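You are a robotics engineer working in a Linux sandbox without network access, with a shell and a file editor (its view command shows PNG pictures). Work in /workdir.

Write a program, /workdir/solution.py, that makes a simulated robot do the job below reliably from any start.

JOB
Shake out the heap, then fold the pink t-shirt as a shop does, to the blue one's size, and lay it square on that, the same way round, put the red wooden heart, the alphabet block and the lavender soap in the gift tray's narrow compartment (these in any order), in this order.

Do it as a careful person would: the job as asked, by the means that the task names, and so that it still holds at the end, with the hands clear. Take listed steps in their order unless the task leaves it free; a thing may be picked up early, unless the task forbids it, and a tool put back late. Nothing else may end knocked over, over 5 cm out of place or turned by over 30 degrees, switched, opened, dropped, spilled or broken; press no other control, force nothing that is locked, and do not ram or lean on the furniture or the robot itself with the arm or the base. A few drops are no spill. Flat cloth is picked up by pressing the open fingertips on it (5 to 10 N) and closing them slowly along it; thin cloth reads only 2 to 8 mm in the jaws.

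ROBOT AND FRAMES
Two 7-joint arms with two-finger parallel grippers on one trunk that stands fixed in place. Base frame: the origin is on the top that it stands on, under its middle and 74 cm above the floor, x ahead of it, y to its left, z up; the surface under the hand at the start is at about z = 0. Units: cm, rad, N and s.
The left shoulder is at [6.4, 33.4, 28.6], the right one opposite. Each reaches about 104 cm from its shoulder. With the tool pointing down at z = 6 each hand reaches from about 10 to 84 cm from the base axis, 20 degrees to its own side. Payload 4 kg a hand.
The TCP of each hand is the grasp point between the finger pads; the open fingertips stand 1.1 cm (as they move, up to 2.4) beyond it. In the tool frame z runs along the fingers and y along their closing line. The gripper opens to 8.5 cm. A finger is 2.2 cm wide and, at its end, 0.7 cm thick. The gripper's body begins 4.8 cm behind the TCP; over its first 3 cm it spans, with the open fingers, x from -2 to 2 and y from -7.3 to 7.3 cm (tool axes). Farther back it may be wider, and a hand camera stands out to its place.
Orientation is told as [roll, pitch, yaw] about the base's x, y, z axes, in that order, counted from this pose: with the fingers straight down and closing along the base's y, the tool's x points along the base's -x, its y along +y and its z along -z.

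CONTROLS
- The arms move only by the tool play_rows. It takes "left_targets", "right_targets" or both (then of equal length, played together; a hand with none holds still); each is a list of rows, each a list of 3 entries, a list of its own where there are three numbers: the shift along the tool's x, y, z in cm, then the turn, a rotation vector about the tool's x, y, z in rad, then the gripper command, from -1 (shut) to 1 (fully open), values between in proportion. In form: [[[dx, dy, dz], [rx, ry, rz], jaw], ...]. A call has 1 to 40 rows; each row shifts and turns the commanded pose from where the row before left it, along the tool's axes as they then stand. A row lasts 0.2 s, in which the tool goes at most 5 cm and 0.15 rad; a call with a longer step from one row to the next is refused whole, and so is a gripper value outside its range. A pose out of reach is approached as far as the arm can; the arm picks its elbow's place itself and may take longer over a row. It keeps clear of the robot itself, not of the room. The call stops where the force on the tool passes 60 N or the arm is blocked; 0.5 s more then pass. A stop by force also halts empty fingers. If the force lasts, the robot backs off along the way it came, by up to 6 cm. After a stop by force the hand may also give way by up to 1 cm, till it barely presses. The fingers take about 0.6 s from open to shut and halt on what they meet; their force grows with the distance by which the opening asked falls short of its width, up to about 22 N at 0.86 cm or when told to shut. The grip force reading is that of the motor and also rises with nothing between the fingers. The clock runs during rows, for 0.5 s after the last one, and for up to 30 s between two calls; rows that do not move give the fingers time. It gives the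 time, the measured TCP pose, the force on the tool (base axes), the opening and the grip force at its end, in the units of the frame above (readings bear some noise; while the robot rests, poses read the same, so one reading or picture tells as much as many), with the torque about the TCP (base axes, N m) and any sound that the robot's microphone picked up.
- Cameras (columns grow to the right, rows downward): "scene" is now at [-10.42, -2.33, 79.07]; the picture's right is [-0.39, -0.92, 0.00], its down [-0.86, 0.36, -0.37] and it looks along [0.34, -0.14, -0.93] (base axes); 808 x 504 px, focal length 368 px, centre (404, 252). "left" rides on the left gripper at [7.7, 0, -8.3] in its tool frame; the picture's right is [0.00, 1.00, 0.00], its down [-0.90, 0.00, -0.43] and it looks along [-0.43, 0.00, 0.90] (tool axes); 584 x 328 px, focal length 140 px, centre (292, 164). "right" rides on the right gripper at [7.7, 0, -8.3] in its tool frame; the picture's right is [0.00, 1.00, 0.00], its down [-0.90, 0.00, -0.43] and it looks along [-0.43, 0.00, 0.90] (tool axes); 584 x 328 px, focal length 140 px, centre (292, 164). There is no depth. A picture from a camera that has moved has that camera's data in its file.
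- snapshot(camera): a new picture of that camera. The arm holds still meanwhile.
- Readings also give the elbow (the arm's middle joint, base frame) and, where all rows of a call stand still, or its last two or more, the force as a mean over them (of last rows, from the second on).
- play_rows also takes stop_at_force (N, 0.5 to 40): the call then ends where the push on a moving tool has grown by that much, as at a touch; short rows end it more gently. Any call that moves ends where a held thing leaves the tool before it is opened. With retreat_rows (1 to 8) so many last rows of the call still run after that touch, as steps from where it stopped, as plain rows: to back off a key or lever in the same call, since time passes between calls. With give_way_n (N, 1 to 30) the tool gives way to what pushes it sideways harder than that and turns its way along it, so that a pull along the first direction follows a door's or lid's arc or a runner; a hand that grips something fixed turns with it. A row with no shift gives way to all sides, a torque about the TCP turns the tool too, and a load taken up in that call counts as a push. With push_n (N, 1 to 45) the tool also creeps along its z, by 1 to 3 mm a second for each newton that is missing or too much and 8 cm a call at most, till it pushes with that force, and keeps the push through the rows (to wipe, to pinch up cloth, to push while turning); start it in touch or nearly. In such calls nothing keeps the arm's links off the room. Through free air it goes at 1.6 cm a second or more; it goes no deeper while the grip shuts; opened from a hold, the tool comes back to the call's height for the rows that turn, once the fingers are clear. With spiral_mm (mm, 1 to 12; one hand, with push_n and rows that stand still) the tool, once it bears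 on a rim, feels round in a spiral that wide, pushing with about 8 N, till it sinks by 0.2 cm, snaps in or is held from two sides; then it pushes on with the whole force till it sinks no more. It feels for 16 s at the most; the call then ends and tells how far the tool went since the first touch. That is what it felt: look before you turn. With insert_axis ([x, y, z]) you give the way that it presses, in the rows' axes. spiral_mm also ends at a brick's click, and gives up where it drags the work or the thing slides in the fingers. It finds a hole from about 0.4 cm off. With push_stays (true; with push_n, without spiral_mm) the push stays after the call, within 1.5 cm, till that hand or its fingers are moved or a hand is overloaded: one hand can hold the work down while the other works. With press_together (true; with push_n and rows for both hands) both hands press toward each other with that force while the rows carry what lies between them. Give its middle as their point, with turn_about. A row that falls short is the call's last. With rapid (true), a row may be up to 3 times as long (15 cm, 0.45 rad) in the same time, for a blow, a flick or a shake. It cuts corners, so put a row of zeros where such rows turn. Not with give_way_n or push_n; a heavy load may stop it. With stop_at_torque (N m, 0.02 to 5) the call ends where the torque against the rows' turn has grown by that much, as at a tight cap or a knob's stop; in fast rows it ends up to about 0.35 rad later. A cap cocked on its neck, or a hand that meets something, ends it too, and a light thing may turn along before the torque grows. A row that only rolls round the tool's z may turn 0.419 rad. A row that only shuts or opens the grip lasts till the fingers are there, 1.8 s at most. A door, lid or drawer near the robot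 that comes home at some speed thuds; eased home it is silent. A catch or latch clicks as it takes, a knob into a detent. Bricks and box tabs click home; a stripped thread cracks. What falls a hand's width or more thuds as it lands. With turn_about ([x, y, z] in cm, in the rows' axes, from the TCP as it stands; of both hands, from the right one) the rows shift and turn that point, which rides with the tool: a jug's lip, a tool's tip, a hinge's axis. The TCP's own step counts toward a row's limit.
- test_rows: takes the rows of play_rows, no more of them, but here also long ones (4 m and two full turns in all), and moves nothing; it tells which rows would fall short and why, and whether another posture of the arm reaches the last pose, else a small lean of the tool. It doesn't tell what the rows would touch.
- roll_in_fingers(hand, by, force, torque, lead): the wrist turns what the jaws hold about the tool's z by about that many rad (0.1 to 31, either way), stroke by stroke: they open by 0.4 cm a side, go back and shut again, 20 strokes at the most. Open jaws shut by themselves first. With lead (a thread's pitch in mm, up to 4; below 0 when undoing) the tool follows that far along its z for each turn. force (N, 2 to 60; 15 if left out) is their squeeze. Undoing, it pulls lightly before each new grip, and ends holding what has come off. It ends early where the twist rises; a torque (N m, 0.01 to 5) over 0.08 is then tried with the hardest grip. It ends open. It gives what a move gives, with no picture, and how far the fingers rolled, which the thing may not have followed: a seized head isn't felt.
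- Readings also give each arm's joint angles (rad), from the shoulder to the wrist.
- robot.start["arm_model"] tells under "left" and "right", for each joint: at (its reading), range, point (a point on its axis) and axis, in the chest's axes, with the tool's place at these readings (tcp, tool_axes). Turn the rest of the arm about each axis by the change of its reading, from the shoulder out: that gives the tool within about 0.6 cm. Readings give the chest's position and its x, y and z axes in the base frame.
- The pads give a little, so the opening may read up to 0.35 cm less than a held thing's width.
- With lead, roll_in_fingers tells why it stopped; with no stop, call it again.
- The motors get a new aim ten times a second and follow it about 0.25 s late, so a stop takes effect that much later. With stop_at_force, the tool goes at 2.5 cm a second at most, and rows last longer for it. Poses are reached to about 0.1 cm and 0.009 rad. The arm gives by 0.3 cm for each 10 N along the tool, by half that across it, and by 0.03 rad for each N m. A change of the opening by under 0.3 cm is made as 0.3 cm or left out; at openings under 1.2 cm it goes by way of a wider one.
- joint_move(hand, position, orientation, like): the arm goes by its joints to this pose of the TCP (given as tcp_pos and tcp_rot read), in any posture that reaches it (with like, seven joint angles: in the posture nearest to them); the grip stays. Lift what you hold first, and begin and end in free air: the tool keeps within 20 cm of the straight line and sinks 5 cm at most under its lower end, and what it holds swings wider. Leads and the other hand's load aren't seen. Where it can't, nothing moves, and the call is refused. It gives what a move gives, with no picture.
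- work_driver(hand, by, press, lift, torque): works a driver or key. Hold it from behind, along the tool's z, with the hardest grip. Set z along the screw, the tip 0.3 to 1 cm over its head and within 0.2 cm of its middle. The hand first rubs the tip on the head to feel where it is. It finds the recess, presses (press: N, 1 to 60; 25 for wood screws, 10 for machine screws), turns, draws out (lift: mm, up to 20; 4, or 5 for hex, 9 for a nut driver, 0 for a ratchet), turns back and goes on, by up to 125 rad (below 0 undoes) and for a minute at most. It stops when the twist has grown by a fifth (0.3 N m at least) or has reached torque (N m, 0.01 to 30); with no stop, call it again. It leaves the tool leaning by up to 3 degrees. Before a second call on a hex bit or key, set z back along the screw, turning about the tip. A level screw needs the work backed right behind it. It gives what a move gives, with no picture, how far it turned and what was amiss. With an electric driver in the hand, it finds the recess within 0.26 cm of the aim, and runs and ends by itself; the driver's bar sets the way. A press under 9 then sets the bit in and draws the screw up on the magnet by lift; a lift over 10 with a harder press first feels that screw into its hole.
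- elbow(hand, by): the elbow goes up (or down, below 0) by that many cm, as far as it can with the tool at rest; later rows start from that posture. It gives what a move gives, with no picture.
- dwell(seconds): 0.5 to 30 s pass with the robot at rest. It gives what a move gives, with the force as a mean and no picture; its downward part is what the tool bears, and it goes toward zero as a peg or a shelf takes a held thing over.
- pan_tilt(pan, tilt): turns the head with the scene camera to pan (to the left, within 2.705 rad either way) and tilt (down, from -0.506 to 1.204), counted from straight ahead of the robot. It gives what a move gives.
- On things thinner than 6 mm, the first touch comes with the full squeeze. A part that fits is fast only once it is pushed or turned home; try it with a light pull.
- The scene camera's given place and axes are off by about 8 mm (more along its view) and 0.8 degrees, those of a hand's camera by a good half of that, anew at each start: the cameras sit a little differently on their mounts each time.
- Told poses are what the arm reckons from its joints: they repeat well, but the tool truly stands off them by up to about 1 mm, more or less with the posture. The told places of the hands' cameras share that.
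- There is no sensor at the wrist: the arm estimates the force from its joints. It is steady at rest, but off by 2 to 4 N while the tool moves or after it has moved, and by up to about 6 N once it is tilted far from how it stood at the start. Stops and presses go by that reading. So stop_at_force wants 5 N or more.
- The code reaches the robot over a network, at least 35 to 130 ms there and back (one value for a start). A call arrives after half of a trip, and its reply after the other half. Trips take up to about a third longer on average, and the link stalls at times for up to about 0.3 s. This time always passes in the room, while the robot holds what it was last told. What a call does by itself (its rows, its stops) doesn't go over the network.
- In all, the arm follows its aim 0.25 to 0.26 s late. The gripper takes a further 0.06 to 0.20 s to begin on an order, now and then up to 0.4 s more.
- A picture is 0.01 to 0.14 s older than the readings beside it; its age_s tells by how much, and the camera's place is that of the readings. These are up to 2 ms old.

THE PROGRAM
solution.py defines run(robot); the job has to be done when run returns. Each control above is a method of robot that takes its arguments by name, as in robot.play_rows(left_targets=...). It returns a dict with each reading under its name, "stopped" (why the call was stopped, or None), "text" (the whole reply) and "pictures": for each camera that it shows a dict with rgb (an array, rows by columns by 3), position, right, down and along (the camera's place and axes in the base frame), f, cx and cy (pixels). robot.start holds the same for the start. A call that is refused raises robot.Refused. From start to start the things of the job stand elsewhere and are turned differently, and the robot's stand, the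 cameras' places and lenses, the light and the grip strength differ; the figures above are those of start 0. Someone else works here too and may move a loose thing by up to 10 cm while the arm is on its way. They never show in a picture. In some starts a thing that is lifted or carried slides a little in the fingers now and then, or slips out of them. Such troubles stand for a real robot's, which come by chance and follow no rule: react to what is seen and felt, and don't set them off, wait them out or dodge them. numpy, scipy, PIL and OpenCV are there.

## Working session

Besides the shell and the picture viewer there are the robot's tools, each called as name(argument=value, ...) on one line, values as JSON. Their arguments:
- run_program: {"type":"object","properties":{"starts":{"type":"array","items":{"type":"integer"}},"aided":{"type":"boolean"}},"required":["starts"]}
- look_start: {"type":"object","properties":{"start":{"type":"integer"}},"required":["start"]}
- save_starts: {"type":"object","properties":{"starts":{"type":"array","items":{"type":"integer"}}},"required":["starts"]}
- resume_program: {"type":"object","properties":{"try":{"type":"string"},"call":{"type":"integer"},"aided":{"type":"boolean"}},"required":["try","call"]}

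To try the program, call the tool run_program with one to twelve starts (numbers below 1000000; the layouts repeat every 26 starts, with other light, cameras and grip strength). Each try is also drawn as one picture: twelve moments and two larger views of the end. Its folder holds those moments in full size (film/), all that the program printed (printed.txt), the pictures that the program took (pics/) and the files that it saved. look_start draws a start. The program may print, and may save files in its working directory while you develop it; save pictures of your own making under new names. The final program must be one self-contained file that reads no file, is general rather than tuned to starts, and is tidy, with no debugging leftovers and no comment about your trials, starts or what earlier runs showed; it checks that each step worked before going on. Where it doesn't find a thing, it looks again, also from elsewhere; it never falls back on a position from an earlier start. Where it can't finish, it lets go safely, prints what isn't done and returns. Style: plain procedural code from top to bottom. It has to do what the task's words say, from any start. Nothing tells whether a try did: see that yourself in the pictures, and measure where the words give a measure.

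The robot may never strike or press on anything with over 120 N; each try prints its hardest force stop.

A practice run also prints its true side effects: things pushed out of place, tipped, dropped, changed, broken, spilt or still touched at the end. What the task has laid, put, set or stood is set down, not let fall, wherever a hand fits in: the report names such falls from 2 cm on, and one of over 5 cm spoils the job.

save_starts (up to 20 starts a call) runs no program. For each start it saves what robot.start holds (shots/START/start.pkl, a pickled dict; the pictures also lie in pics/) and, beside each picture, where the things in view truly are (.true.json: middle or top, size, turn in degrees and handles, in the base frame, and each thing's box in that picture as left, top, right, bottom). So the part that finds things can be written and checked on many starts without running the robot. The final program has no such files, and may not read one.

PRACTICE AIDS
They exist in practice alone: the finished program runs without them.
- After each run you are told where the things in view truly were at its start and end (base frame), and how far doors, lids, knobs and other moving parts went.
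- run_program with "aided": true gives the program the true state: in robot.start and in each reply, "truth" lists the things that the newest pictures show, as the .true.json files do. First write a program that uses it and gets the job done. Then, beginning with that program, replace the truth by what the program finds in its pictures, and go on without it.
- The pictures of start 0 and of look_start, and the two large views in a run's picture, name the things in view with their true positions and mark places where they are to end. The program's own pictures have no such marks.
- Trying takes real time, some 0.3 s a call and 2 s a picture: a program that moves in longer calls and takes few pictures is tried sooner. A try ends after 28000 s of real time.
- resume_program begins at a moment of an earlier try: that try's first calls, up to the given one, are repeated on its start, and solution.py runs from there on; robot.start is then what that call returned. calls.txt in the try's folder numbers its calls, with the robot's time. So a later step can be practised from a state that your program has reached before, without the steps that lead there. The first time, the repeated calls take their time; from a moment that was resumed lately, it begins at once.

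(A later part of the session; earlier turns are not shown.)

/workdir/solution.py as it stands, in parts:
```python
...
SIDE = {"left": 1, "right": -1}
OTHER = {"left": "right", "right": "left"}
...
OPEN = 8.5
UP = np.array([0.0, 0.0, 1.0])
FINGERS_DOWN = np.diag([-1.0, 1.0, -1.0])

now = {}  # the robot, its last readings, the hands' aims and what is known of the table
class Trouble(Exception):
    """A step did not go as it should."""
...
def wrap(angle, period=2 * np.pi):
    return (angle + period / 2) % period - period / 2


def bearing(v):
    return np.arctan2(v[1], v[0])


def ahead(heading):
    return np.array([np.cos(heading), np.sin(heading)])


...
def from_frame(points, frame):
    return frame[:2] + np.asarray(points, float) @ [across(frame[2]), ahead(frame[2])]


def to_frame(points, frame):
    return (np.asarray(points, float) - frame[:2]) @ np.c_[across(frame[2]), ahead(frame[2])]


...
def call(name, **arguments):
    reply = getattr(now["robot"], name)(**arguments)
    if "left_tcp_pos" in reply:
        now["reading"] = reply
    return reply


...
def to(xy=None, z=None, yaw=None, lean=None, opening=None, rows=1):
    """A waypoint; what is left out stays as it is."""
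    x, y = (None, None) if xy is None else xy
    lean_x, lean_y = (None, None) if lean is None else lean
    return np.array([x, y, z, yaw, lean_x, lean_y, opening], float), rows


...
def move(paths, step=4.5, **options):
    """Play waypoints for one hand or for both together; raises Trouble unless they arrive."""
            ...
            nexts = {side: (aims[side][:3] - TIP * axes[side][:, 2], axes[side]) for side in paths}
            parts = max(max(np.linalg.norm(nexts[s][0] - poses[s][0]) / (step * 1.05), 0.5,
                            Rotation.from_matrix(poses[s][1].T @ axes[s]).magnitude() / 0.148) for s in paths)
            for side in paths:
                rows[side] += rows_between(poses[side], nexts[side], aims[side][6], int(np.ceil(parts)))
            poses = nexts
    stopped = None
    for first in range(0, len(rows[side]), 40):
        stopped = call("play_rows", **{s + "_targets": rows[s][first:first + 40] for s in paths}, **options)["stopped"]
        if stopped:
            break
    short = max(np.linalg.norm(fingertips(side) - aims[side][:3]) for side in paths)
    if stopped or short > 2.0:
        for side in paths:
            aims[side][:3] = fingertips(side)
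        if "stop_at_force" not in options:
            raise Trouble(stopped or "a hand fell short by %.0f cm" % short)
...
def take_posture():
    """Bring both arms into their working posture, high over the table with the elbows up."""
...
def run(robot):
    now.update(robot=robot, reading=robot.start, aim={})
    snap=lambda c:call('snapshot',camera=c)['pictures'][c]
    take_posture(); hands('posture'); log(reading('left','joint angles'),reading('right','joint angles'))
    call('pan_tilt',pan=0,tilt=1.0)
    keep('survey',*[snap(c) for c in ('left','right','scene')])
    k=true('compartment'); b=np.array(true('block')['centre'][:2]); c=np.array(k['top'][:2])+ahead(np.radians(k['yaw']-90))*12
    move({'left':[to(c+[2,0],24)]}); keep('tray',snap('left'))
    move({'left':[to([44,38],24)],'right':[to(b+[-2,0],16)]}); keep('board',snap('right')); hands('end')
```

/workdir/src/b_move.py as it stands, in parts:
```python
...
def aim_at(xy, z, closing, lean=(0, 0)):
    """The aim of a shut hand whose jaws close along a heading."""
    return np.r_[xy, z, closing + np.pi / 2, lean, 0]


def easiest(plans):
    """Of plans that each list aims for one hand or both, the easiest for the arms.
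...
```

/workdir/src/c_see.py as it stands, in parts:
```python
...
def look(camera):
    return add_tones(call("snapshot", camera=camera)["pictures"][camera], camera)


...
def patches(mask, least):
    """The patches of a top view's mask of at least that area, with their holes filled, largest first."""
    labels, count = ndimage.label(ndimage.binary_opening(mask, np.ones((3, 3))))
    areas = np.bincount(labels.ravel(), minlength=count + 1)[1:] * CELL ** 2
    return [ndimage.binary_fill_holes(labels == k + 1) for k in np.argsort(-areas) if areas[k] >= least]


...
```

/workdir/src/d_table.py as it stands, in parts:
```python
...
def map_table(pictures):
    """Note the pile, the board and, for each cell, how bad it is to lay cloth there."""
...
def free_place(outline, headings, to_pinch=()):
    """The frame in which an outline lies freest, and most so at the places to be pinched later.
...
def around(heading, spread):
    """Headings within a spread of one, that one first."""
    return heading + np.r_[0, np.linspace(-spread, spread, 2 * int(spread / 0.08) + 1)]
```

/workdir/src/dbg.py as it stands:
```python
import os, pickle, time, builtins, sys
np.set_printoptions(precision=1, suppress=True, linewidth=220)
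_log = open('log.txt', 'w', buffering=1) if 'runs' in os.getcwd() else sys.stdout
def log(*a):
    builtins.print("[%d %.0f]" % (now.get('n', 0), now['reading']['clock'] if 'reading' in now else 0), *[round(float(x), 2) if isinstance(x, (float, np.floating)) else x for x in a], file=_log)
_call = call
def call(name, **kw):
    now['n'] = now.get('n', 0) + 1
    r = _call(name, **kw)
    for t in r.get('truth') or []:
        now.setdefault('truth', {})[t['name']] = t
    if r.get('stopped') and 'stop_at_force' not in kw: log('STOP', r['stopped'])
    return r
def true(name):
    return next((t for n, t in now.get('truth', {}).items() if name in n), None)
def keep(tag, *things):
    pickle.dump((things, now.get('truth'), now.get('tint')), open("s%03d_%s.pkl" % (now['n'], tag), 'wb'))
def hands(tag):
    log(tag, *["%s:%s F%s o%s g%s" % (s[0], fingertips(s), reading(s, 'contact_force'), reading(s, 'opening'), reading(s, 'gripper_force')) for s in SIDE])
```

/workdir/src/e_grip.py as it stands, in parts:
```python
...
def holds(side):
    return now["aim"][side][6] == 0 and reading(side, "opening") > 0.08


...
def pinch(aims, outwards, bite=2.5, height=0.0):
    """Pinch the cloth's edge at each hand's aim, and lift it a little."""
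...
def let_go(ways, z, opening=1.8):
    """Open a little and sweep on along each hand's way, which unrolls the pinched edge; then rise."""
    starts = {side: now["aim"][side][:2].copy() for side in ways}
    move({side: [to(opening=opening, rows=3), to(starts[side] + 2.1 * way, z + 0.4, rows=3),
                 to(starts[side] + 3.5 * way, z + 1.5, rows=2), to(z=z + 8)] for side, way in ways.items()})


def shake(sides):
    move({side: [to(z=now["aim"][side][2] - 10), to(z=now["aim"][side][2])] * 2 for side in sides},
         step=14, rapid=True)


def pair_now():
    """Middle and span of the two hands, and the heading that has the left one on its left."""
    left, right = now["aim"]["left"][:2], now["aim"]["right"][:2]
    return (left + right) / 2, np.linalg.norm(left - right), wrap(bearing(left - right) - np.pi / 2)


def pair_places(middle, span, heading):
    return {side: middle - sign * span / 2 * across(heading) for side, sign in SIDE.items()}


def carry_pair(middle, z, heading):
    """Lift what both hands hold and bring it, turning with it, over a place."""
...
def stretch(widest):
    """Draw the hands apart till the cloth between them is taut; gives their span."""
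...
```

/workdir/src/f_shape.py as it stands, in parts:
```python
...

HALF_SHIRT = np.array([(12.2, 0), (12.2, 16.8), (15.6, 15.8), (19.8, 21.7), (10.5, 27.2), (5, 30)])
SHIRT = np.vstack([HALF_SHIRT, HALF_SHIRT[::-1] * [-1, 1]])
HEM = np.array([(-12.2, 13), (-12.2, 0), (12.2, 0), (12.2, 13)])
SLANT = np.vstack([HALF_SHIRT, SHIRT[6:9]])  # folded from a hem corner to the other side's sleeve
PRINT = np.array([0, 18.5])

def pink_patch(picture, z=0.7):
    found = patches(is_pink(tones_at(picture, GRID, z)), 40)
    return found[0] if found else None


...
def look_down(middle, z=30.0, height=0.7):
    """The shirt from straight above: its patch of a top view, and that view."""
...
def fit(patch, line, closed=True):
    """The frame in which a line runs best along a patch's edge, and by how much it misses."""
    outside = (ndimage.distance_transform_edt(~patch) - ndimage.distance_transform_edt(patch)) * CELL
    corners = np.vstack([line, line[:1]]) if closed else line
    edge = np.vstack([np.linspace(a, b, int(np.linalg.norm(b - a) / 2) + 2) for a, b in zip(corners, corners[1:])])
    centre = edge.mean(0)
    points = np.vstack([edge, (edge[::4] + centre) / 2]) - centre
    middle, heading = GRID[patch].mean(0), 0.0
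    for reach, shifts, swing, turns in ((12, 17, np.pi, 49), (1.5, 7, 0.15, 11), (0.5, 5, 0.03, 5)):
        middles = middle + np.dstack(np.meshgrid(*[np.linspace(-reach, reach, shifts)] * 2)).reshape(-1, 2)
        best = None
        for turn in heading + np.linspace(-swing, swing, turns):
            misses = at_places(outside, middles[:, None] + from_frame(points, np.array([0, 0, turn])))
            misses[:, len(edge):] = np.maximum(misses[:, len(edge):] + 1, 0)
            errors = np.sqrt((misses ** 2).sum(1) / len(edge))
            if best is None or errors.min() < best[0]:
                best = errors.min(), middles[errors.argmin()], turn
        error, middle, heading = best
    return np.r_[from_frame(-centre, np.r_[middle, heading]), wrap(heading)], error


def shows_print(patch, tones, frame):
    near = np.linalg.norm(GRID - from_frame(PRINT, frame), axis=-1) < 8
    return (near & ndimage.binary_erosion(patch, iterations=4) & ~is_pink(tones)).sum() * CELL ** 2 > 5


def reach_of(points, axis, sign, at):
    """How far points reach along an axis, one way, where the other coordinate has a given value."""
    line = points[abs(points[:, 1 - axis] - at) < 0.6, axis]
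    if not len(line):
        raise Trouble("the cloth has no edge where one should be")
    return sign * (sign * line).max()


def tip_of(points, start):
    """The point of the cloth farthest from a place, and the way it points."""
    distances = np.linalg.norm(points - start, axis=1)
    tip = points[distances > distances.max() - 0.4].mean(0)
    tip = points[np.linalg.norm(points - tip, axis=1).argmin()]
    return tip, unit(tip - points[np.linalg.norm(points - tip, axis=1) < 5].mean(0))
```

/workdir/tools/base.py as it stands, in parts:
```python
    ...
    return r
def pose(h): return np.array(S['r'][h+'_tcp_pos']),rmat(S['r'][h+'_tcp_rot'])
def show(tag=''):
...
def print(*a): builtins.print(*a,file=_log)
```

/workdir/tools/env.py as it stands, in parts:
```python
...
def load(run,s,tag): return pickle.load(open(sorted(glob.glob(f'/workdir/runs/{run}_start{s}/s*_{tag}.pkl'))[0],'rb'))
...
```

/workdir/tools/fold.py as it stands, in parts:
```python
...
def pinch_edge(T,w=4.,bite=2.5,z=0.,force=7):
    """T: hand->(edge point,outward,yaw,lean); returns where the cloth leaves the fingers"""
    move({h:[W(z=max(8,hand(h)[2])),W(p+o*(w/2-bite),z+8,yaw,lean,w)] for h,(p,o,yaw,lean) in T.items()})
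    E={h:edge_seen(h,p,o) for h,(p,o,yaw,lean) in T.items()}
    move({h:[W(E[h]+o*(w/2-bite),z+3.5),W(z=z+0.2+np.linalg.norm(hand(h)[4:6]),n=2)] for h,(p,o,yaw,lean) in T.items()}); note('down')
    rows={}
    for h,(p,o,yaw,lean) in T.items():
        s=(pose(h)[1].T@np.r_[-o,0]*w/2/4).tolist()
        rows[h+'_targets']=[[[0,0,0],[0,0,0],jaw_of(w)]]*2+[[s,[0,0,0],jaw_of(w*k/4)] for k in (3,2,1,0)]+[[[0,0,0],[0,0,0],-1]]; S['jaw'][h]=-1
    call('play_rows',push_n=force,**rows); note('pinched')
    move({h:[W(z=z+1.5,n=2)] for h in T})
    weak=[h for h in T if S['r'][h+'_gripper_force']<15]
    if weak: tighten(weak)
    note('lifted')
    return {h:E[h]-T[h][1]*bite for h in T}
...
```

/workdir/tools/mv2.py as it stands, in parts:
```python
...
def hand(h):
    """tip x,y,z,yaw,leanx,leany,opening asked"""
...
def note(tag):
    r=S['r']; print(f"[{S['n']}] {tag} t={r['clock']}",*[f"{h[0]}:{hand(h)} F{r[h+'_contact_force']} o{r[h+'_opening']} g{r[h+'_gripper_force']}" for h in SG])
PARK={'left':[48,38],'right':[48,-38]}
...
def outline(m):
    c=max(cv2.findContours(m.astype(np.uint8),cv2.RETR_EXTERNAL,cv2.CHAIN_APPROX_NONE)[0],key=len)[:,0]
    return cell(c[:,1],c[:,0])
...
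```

View /workdir/out/m.png

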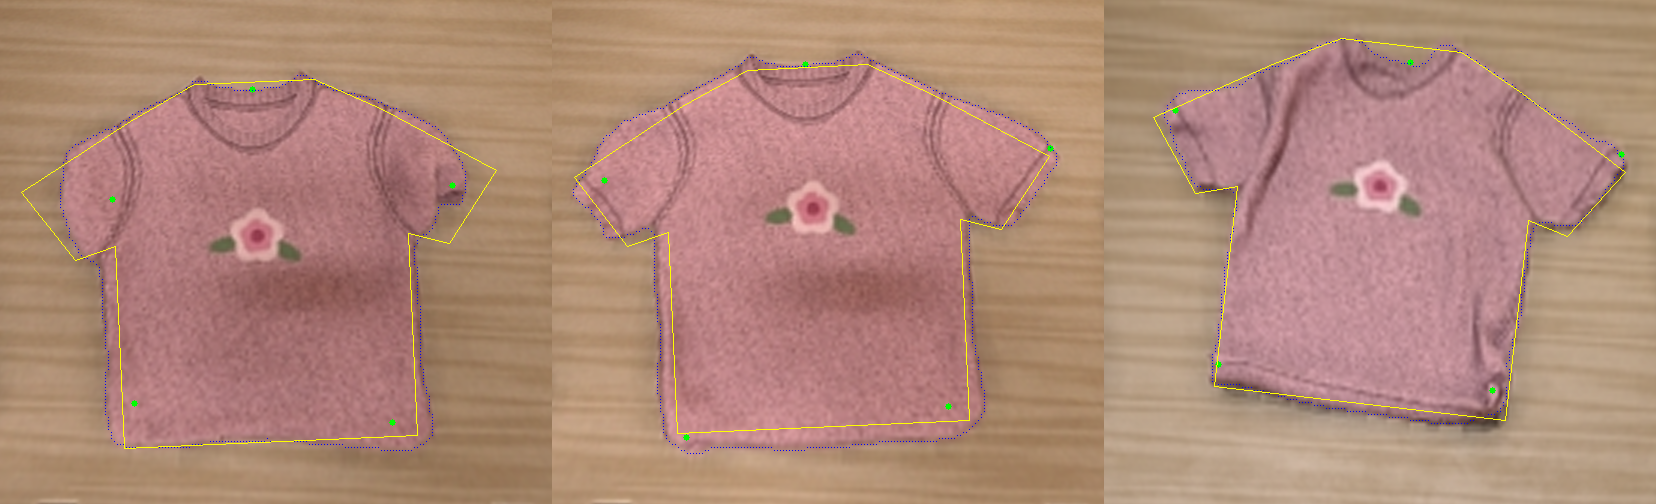

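```bash
cd /workdir; python3 - <<'E'
s=open('src/f_shape.py').read()
s=s.replace('[(12.2, 0), (12.2, 16.8), (15.6, 15.8), (19.8, 21.7), (10.5, 27.2), (5, 30)]','[(12.8, 0), (12.8, 17.5), (16.2, 16.5), (20.2, 23), (11, 28.8), (5, 31.5)]')
s=s.replace('[(-12.2, 13), (-12.2, 0), (12.2, 0), (12.2, 13)]','[(-12.8, 13), (-12.8, 0), (12.8, 0), (12.8, 13)]').replace('[0, 18.5]','[0, 19.5]')
open('src/f_shape.py','w').write(s)
E
cat > src/g_spread.py <<'E'
# ---------------------------------------------------------------- shaking the shirt out

ROPE = np.array([(-6, -2), (6, -2), (6, 22), (2, 38), (-2, 38), (-6, 22)], float)
HUNG_BY_CORNERS = np.array([(-19, 0), (19, 0), (12, -22), (-12, -22)], float)
HUNG_BY_HEM = -SHIRT
HUNG_BY_SHOULDERS = SHIRT - [0, 28]
SHOULDER_GRIP = 12.0


def grab(points, height=2.6):
    """Take a fistful of the heap with the nearer hand; gives that hand."""
    middle = points[np.linalg.norm(points - points.mean(0), axis=1).argmin()]
    side = "left" if middle[1] > 0 else "right"
    move({side: [to(middle, 16, opening=OPEN), to(z=height)]})
    move({side: [to(opening=0, rows=4), to(z=height + 8)]})
    hands('grabbed')  #dbg
    if not holds(side):
        raise Trouble("the hand took no cloth from the heap")
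    return side


def lay_as_rope(side):
    """Shake what one hand holds and lay it down in a line, the lowest point first; gives the line's frame."""
    frame, _ = free_place(ROPE, around(SIDE[side] * 0.8, 0.8), [(0, 2), (0, 10)])
    other, start = OTHER[side], now["aim"][side][:2].copy()
    over = from_frame([0, 12], frame)
    aside = [40, SIDE[other] * max(SIDE[other] * over[1] + 28, SIDE[other] * start[1] + 22)]
    move({other: [to(z=max(now["aim"][other][2], 14)), to(aside, 28, np.pi, (0, 0), PINCH_OPENING)]})
    move({side: [to(z=30), to(np.maximum(start, [26, -99]), 44, lean=(0, 0)), to(over, 48, np.pi)]})
    shake([side])
    move({side: [to(frame[:2], 42), to(from_frame([0, 39], frame), 6)]})
    if not holds(side):
        raise Trouble("the cloth slipped from the hand")
    return frame


def hang_by_two_corners(side):
    """Pass the shirt from hand to hand, each taking its lowest point, till two far corners are held."""
    for _ in range(5):
        frame, other = lay_as_rope(side), OTHER[side]
        held = now["aim"][side][:2].copy()
        move({other: [to(np.maximum(from_frame([0, 8], frame) - [3, 0], [20, -99]), 24)]})
        picture = look(other)
        keep('rope', {k: v for k, v in picture.items() if k != 'tones'})  #dbg
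        patch = pink_patch(picture)
        if patch is None:
            raise Trouble("the laid cloth is not in sight")
        points = GRID[patch][to_frame(GRID[patch], frame)[:, 1] < 34]
        tip, outward = tip_of(points, held)
        length = np.linalg.norm(tip - held)
        log('rope', side, frame, 'length', length)  #dbg
        if length < 26:
            let_go({side: ahead(frame[2])}, 6, 4.0)
            move({side: [to([42, tip[1] + SIDE[side] * 28], 28)]})
        _, aims, _ = easiest([{other: [aim_at(tip, 1, bearing(outward))]}])
        pinch({other: aims[other][0]}, {other: outward}, bite=2.3)
        if length >= 26:
            place, _ = free_place(HUNG_BY_CORNERS, around(0, 0.8), [(-12, -22), (12, -22)])
            carry_pair(from_frame([0, -11], place), 38, place[2])
            if stretch(42) > 32:
                return lay_down(place, 23)
            move({side: [to(opening=PINCH_OPENING, rows=4), to(z=44)]})
        side = other
    raise Trouble("no two far corners of the shirt came to hand")


def lay_down(frame, length, lean=0.0):
    """Shake what both hands hold and lay it out, so that the held edge ends in the middle of a frame."""
    shake(SIDE)
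    middle, span, heading = pair_now()
    way = ahead(frame[2])
    move({side: [to(frame[:2] + place - middle - way * back * (length + 3), 0.8 + up * length, lean=way * lean * tilt)
                 for back, up, tilt in ((1, 1.03, 0), (0.72, 0.82, 0), (0.48, 0.53, 0.15), (0.22, 0.2, 0.5), (0, 0, 1))]
          for side, place in pair_places(middle, span, heading).items()})
    let_go({side: way for side in SIDE}, 0.6)
    now["shirt"] = from_frame([0, -length / 2], frame)


def ways_to_carry(grips, outward, frame, orders=(1, -1)):
    """Plans for pinching two places of an edge and bringing them, spread, to a frame.

    With order 1 the first place ends on the frame's left. Each plan comes with the hands' heading."""
    plans, span = [], np.linalg.norm(grips[0] - grips[1])
    for order, (left, right) in itertools.product(orders, ((0, 1), (1, 0))):
        first = wrap(bearing(grips[left] - grips[right]) - np.pi / 2)
        last = wrap(frame[2] + (0 if (left == 0) == (order == 1) else np.pi))
        if max(abs(first), abs(last)) < 2.0:
            plan = {}
            for side, grip in (("left", grips[left]), ("right", grips[right])):
                closing = bearing(outward) + last - first
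                plan[side] = [aim_at(grip, 1, bearing(outward))] + [
                    aim_at(pair_places(from_frame([0, back], frame), span, last)[side], z, closing)
                    for back, z in ((-30, 30), (0, 1))]
            plans.append((plan, last))
    return plans


def lay_again(grips, outward, outline, choices, lean=0.0):
    """Pinch two places of an edge, shake the shirt and lay it out by the easiest of the choices."""
    length = -outline[:, 1].min()
    plans = [(plan, heading, frame) for frame, orders in choices
             for plan, heading in ways_to_carry(grips, outward, frame, orders)]
    if not plans:
        return False
    number, aims, effort = easiest([plan for plan, _, _ in plans])
    _, heading, frame = plans[number]
    log('lay_again', frame, 'heading', heading, 'strain', effort, 'of', len(plans))  #dbg
    if effort > 1.0 and len(choices) == 1:
        return False
    pinch({side: aims[side][0] for side in SIDE}, {side: outward for side in SIDE})
    carry_pair(from_frame([0, -length / 2], frame), length + 12, heading)
    stretch(np.linalg.norm(grips[0] - grips[1]) + 4)
    lay_down(frame, length, lean)
    return True


def sideways(outline, to_pinch):
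    """The freest places for laying the shirt to the left and to the right."""
    found = [free_place(outline, around(way * np.pi / 2, 0.25), to_pinch) for way in (1, -1)]
    return [(frame, (1, -1)) for frame, cost in found if cost < min(cost for _, cost in found) + 0.1] * 2


def lay_by_hem(points, frame):
    local = to_frame(points, frame)
    sides = [reach_of(local, 0, sign, 2.0) - sign * 1.8 for sign in (-1, 1)]
    grips = from_frame([(x, reach_of(local, 1, -1, x)) for x in sides], frame)
    lay_again(grips, -ahead(frame[2]), HUNG_BY_HEM, sideways(HUNG_BY_HEM, [(-12, -28), (12, -28)]))


def lay_by_shoulders(points, frame, face_up):
    """Lay the shirt face down with its collar far if the hands can; else sideways, whence they can."""
    local = to_frame(points, frame)
    grips = from_frame([(x, reach_of(local, 1, 1, x)) for x in (-SHOULDER_GRIP, SHOULDER_GRIP)], frame)
    to_pinch = [(x, y) for x, y in ((-20, -5), (20, -5), (-13, -26), (13, -26))]
    place, _ = free_place(HUNG_BY_SHOULDERS, around(0, 0.6), to_pinch)
    if face_up is not None and lay_again(grips, ahead(frame[2]), HUNG_BY_SHOULDERS,
                                         [(place, [-1 if face_up else 1])], lean=0.6):
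        return True
    lay_again(grips, ahead(frame[2]), HUNG_BY_SHOULDERS, sideways(HUNG_BY_SHOULDERS, [(-12, 0), (12, 0)]))
    return False


def pinch_a_corner(points):
    tip, outward = tip_of(points, points.mean(0))
    side = "left" if tip[1] > points[:, 1].mean() else "right"
    other = OTHER[side]
    move({other: [to([40, SIDE[other] * max(SIDE[other] * tip[1] + 28, 15)], 30)]})
    _, aims, _ = easiest([{side: [aim_at(tip, 1, bearing(outward))]}])
    pinch({side: aims[side][0]}, {side: outward}, bite=2.3)
    return side


def spread_further(last):
    """One step toward the shirt lying flat and face down; gives the name of the step."""
    patch, tones = look_down(now["shirt"])
    points = GRID[patch]
    whole, hem = fit(patch, SHIRT), fit(patch, HEM, closed=False)
    slant = min((fit(patch, SLANT * [sign, 1]) for sign in (1, -1)), key=lambda found: found[1])
    face_up = shows_print(patch, tones, whole[0])
    log('STATE area %d whole %.2f hem %.2f slant %.2f up %s' % (len(points) / 16, whole[1], hem[1], slant[1], face_up), whole[0], score())  #dbg
    if last == "face down" and whole[1] < 0.9 and not face_up:
        now["flat"] = whole[0], points
        return "flat"
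    if whole[1] < 1.8 and (last != "face down" or hem[1] > 1.0):
        return "face down" if lay_by_shoulders(points, whole[0], face_up) else "sideways"
    if hem[1] < 1.0 and hem[1] < slant[1]:
        lay_by_hem(points, hem[0])
        return "hem"
    if slant[1] < 1.5:
        lay_by_shoulders(points, slant[0], None)
        return "sideways"
    hang_by_two_corners(grab(points) if len(points) * CELL ** 2 < 330 or last == "start" else pinch_a_corner(points))
    return "corners"


def recover():
    """Put down whatever cloth the hands hold and bring the arms up."""
    holding = [side for side in SIDE if holds(side)]
    try:
        for side in holding[1:] + [side for side in SIDE if side not in holding]:
            move({side: [to(opening=PINCH_OPENING, rows=3), to(z=max(now["aim"][side][2], 16))]})
        for side in holding[:1]:
            frame = lay_as_rope(side)
            let_go({side: ahead(frame[2])}, 6, 4.0)
            now["shirt"] = from_frame([0, 24], frame)
    except Trouble:
        call("play_rows", **{side + "_targets": [[[0, 0, 0], [0, 0, 0], 0]] * 3 + [[[0, 0, -3], [0, 0, 0], 0]] * 4
                             for side in SIDE})
        take_posture()
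E
cat >> src/dbg.py <<'E'
def score():
    t = true('pink')
    if not t or 'own_corners' not in t: return ''
    return 'open %.2f top %.1f' % (t['lies_open'], t['top_z'])
E
cat > tools/build.sh <<'E'
#!/bin/bash
# build.sh run_file : development build with logging
cd /workdir; (for f in src/[a-z]_*.py src/dbg.py $1; do cat $f; echo; echo; done) > solution.py; python3 -c "import ast;ast.parse(open('solution.py').read())" && wc -l solution.py
E
chmod +x tools/build.sh
cat > tools/r1.py <<'E'
def run(robot):
    now.update(robot=robot, reading=robot.start, aim={}, tint={}); t0=time.time()
    take_posture()
    pictures=[look(side) for side in SIDE]
    log('map', map_table(pictures), now.get('pile'), now.get('board'))
    now['shirt']=max([GRID[p] for p in (pink_patch(q,3.0) for q in pictures) if p is not None],key=len).mean(0)
    last='start'
    for k in range(7):
        try:
            last=spread_further(last); log('DID',last)
        except Trouble as e:
            log('TROUBLE',e); hands('at'); recover(); last='trouble' if last!='start' else last
        if last=='flat' or now['reading']['clock']>330: break
    if last!='flat': look_down(now['shirt'])
    print(last,k,'clock',now['reading']['clock'],'wall',round(time.time()-t0))
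E
tools/build.sh tools/r1.py
cat > tools/fake.py <<'E'
# dry run of solution.py on a kinematic stand-in, to catch coding errors before a real try
import sys,pickle,glob,os,numpy as np,cv2
from scipy.spatial.transform import Rotation as Ro
os.chdir('/tmp'); G={}; exec(open('/workdir/solution.py').read().replace('def keep(tag, *things):','def keep(tag, *things):\n    return'),G)
S=int(sys.argv[1]); pics,truth,_=pickle.load(open(glob.glob(f'/workdir/runs/015_start{S}/s*survey.pkl')[0],'rb'))
class Fake:
    class Refused(Exception): pass
    def __init__(s):
        s.p={'left':np.array([45.,20,37]),'right':np.array([40.,-40,34])}; s.R={h:G['FINGERS_DOWN'].copy() for h in s.p}; s.o={h:8.5 for h in s.p}; s.t=0; s.shape=None; s.n=0; s.start=s.read()
    def read(s):
        r=dict(clock=s.t,stopped=None,text='')
        for h in s.p: r.update({h+'_tcp_pos':s.p[h].copy(),h+'_tcp_rot':Ro.from_matrix(s.R[h]@G['FINGERS_DOWN']).as_euler('xyz'),h+'_opening':max(s.o[h],.4),h+'_contact_force':np.zeros(3),h+'_gripper_force':10})
        return r
    def joint_move(s,hand,position,orientation,like): s.p[hand]=np.array(position); s.R[hand]=Ro.from_euler('xyz',orientation).as_matrix()@G['FINGERS_DOWN']; return s.read()
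    def play_rows(s,**k):
        for h in s.p:
            rows=k.get(h+'_targets',[]); assert len(rows)<=40
            for d,r,j in rows:
                assert np.linalg.norm(d)<=(15 if k.get('rapid') else 5) and np.linalg.norm(r)<=.15+.3*bool(k.get('rapid')),(d,r)
                s.p[h]=s.p[h]+s.R[h]@d; s.R[h]=s.R[h]@Ro.from_rotvec(r).as_matrix(); s.o[h]=(j+1)*4.25
        s.t+=.5+.2*max(len(k.get(h+'_targets',[])) for h in s.p); return s.read()
    def dwell(s,**k): return s.read()
    def snapshot(s,camera):
        r=s.read(); s.n+=1
        if s.n<=2: r['pictures']={camera:dict(pics[camera=='right'])}; return r
        R=s.R[camera]; p=dict(position=s.p[camera]+R@[7.7,0,-8.3],right=R@[0,1,0],down=R@[-.9,0,-.43],along=R@[-.43,0,.9],f=140,cx=292,cy=164)
        tint=G['now']['tint'][camera]; im=np.zeros((328,584,3),np.uint8)
        def col(m,t):
            m+=tint[0]; t+=tint[1]; return (np.exp([(m+t)/2,0,(m-t)/2])*np.exp(tint[2])-4).clip(0,255).tolist()
        im[:]=col(0,0); P=G['FAKE'](s) if 'FAKE' in G else s.poly()
        u,v=G['project'](p,np.c_[P,np.full(len(P),.7)]); cv2.fillPoly(im,[np.int32(np.c_[u,v].clip(-3000,3000))],col(.37,0)); p['rgb']=im; r['pictures']={camera:p}; return r
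    def poly(s):
        kind=sys.argv[2]; f=np.array(list(map(float,sys.argv[3:6])))
        return G['from_frame']({'T':G['SHIRT'],'U':G['SHIRT'][[0,1,2,3,8,9,10,11]],'D':G['SLANT'],'R':G['ROPE']}[kind],f)
G['run'](Fake())
E
python3 tools/fake.py 4 R 20 0 0.5 | cut -c1-170 | head -30;  python3 tools/fake.py 4 U 45 0 3 | cut -c1-170| head -8; python3 tools/fake.py 4 T 35 15 -1.57 | cut -c1-170| head -12
```

```text
839 solution.py
[5 1] map True [43.1 36.9 -0.2] [ 32.2 -25.8  -0.3]
[11 6] STATE area 428 whole 6.71 hem 1.49 slant 4.10 up False [20.1 18.  -0.8] 
[13 10] grabbed l:[34.   7.8 10.6] F[0. 0. 0.] o0.4 g10 r:[ 40. -21.  30.] F[0. 0. 0.] o4.0 g10
[19 21] rope left [23.4 -7.9  0.8] length 39.09
[24 26] pinched l:[50.6 20.   6. ] F[0. 0. 0.] o0.4 g10 r:[21.6 -3.4  1.5] F[0. 0. 0.] o0.4 g10
[32 35] span 42.87 0.0
[35 42] DID corners
[37 45] STATE area 432 whole 6.67 hem 1.50 slant 4.07 up False [20.7 18.6 -0.8] 
[43 52] pinched l:[51.4 17.2  1.5] F[0. 0. 0.] o0.4 g10 r:[ 40. -15.  30.] F[0. 0. 0.] o4.0 g10
[49 65] rope left [23.4 -7.9  0.8] length 39.09
[54 70] pinched l:[50.6 20.   6. ] F[0. 0. 0.] o0.4 g10 r:[21.6 -3.4  1.5] F[0. 0. 0.] o0.4 g10
[62 79] span 42.87 0.0
[65 87] DID corners
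[67 89] STATE area 432 whole 6.67 hem 1.50 slant 4.07 up False [20.7 18.6 -0.8] 
[73 96] pinched l:[51.4 17.2  1.5] F[0. 0. 0.] o0.4 g10 r:[ 40. -15.  30.] F[0. 0. 0.] o4.0 g10
[79 109] rope left [23.4 -7.9  0.8] length 39.09
[84 115] pinched l:[50.6 20.   6. ] F[0. 0. 0.] o0.4 g10 r:[21.6 -3.4  1.5] F[0. 0. 0.] o0.4 g10
[92 123] span 42.87 0.0
[95 131] DID corners
[97 133] STATE area 432 whole 6.67 hem 1.50 slant 4.07 up False [20.7 18.6 -0.8] 
[103 141] pinched l:[51.4 17.2  1.5] F[0. 0. 0.] o0.4 g10 r:[ 40. -15.  30.] F[0. 0. 0.] o4.0 g10
[109 153] rope left [23.4 -7.9  0.8] length 39.09
[114 159] pinched l:[50.6 20.   6. ] F[0. 0. 0.] o0.4 g10 r:[21.6 -3.4  1.5] F[0. 0. 0.] o0.4 g10
[122 168] span 42.87 0.0
[125 175] DID corners
[127 177] STATE area 432 whole 6.67 hem 1.50 slant 4.07 up False [20.7 18.6 -0.8] 
[133 185] pinched l:[51.4 17.2  1.5] F[0. 0. 0.] o0.4 g10 r:[ 40. -15.  30.] F[0. 0. 0.] o4.0 g10
[139 198] rope left [23.4 -7.9  0.8] length 39.09
[144 203] pinched l:[50.6 20.   6. ] F[0. 0. 0.] o0.4 g10 r:[21.6 -3.4  1.5] F[0. 0. 0.] o0.4 g10
[152 212] span 42.87 0.0
[5 1] map True [43.1 36.9 -0.2] [ 32.2 -25.8  -0.3]
[11 8] STATE area 676 whole 2.69 hem 0.25 slant 1.29 up False [48.7  0.2  3. ] 
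[11 8] lay_again [36.  -9.7 -1.6] heading -1.57 strain 0.16 of 8
[17 15] pinched l:[44.1 11.4  1.5] F[0. 0. 0.] o0.4 g10 r:[ 41.  -10.6   1.5] F[0. 0. 0.] o0.4 g10
[24 24] span 26.57 0.0
[27 32] DID hem
[29 34] STATE area 675 whole 2.72 hem 0.26 slant 1.31 up False [48.7 -0.3  3. ] 
[29 34] lay_again [36.  -9.7 -1.6] heading -1.57 strain 0.16 of 8
[5 1] map True [43.1 36.9 -0.2] [ 32.2 -25.8  -0.3]
[11 7] STATE area 895 whole 0.28 hem 0.25 slant 2.71 up False [35.2 15.2 -1.6] 
[11 7] lay_again [51.3  1.   0. ] heading 0.0 strain 0.36 of 1
[17 16] pinched l:[ 47.2 -11.    1.5] F[0. 0. 0.] o0.4 g10 r:[ 23.2 -10.9   1.5] F[0. 0. 0.] o0.4 g10
[24 25] span 28.4 0.0
[27 33] DID face down
[29 36] STATE area 897 whole 0.29 hem 0.25 slant 2.77 up False [35.1 15.3 -1.6] 
[29 36] DID flat
flat 1 clock 36.099999999999994 wall 1
```

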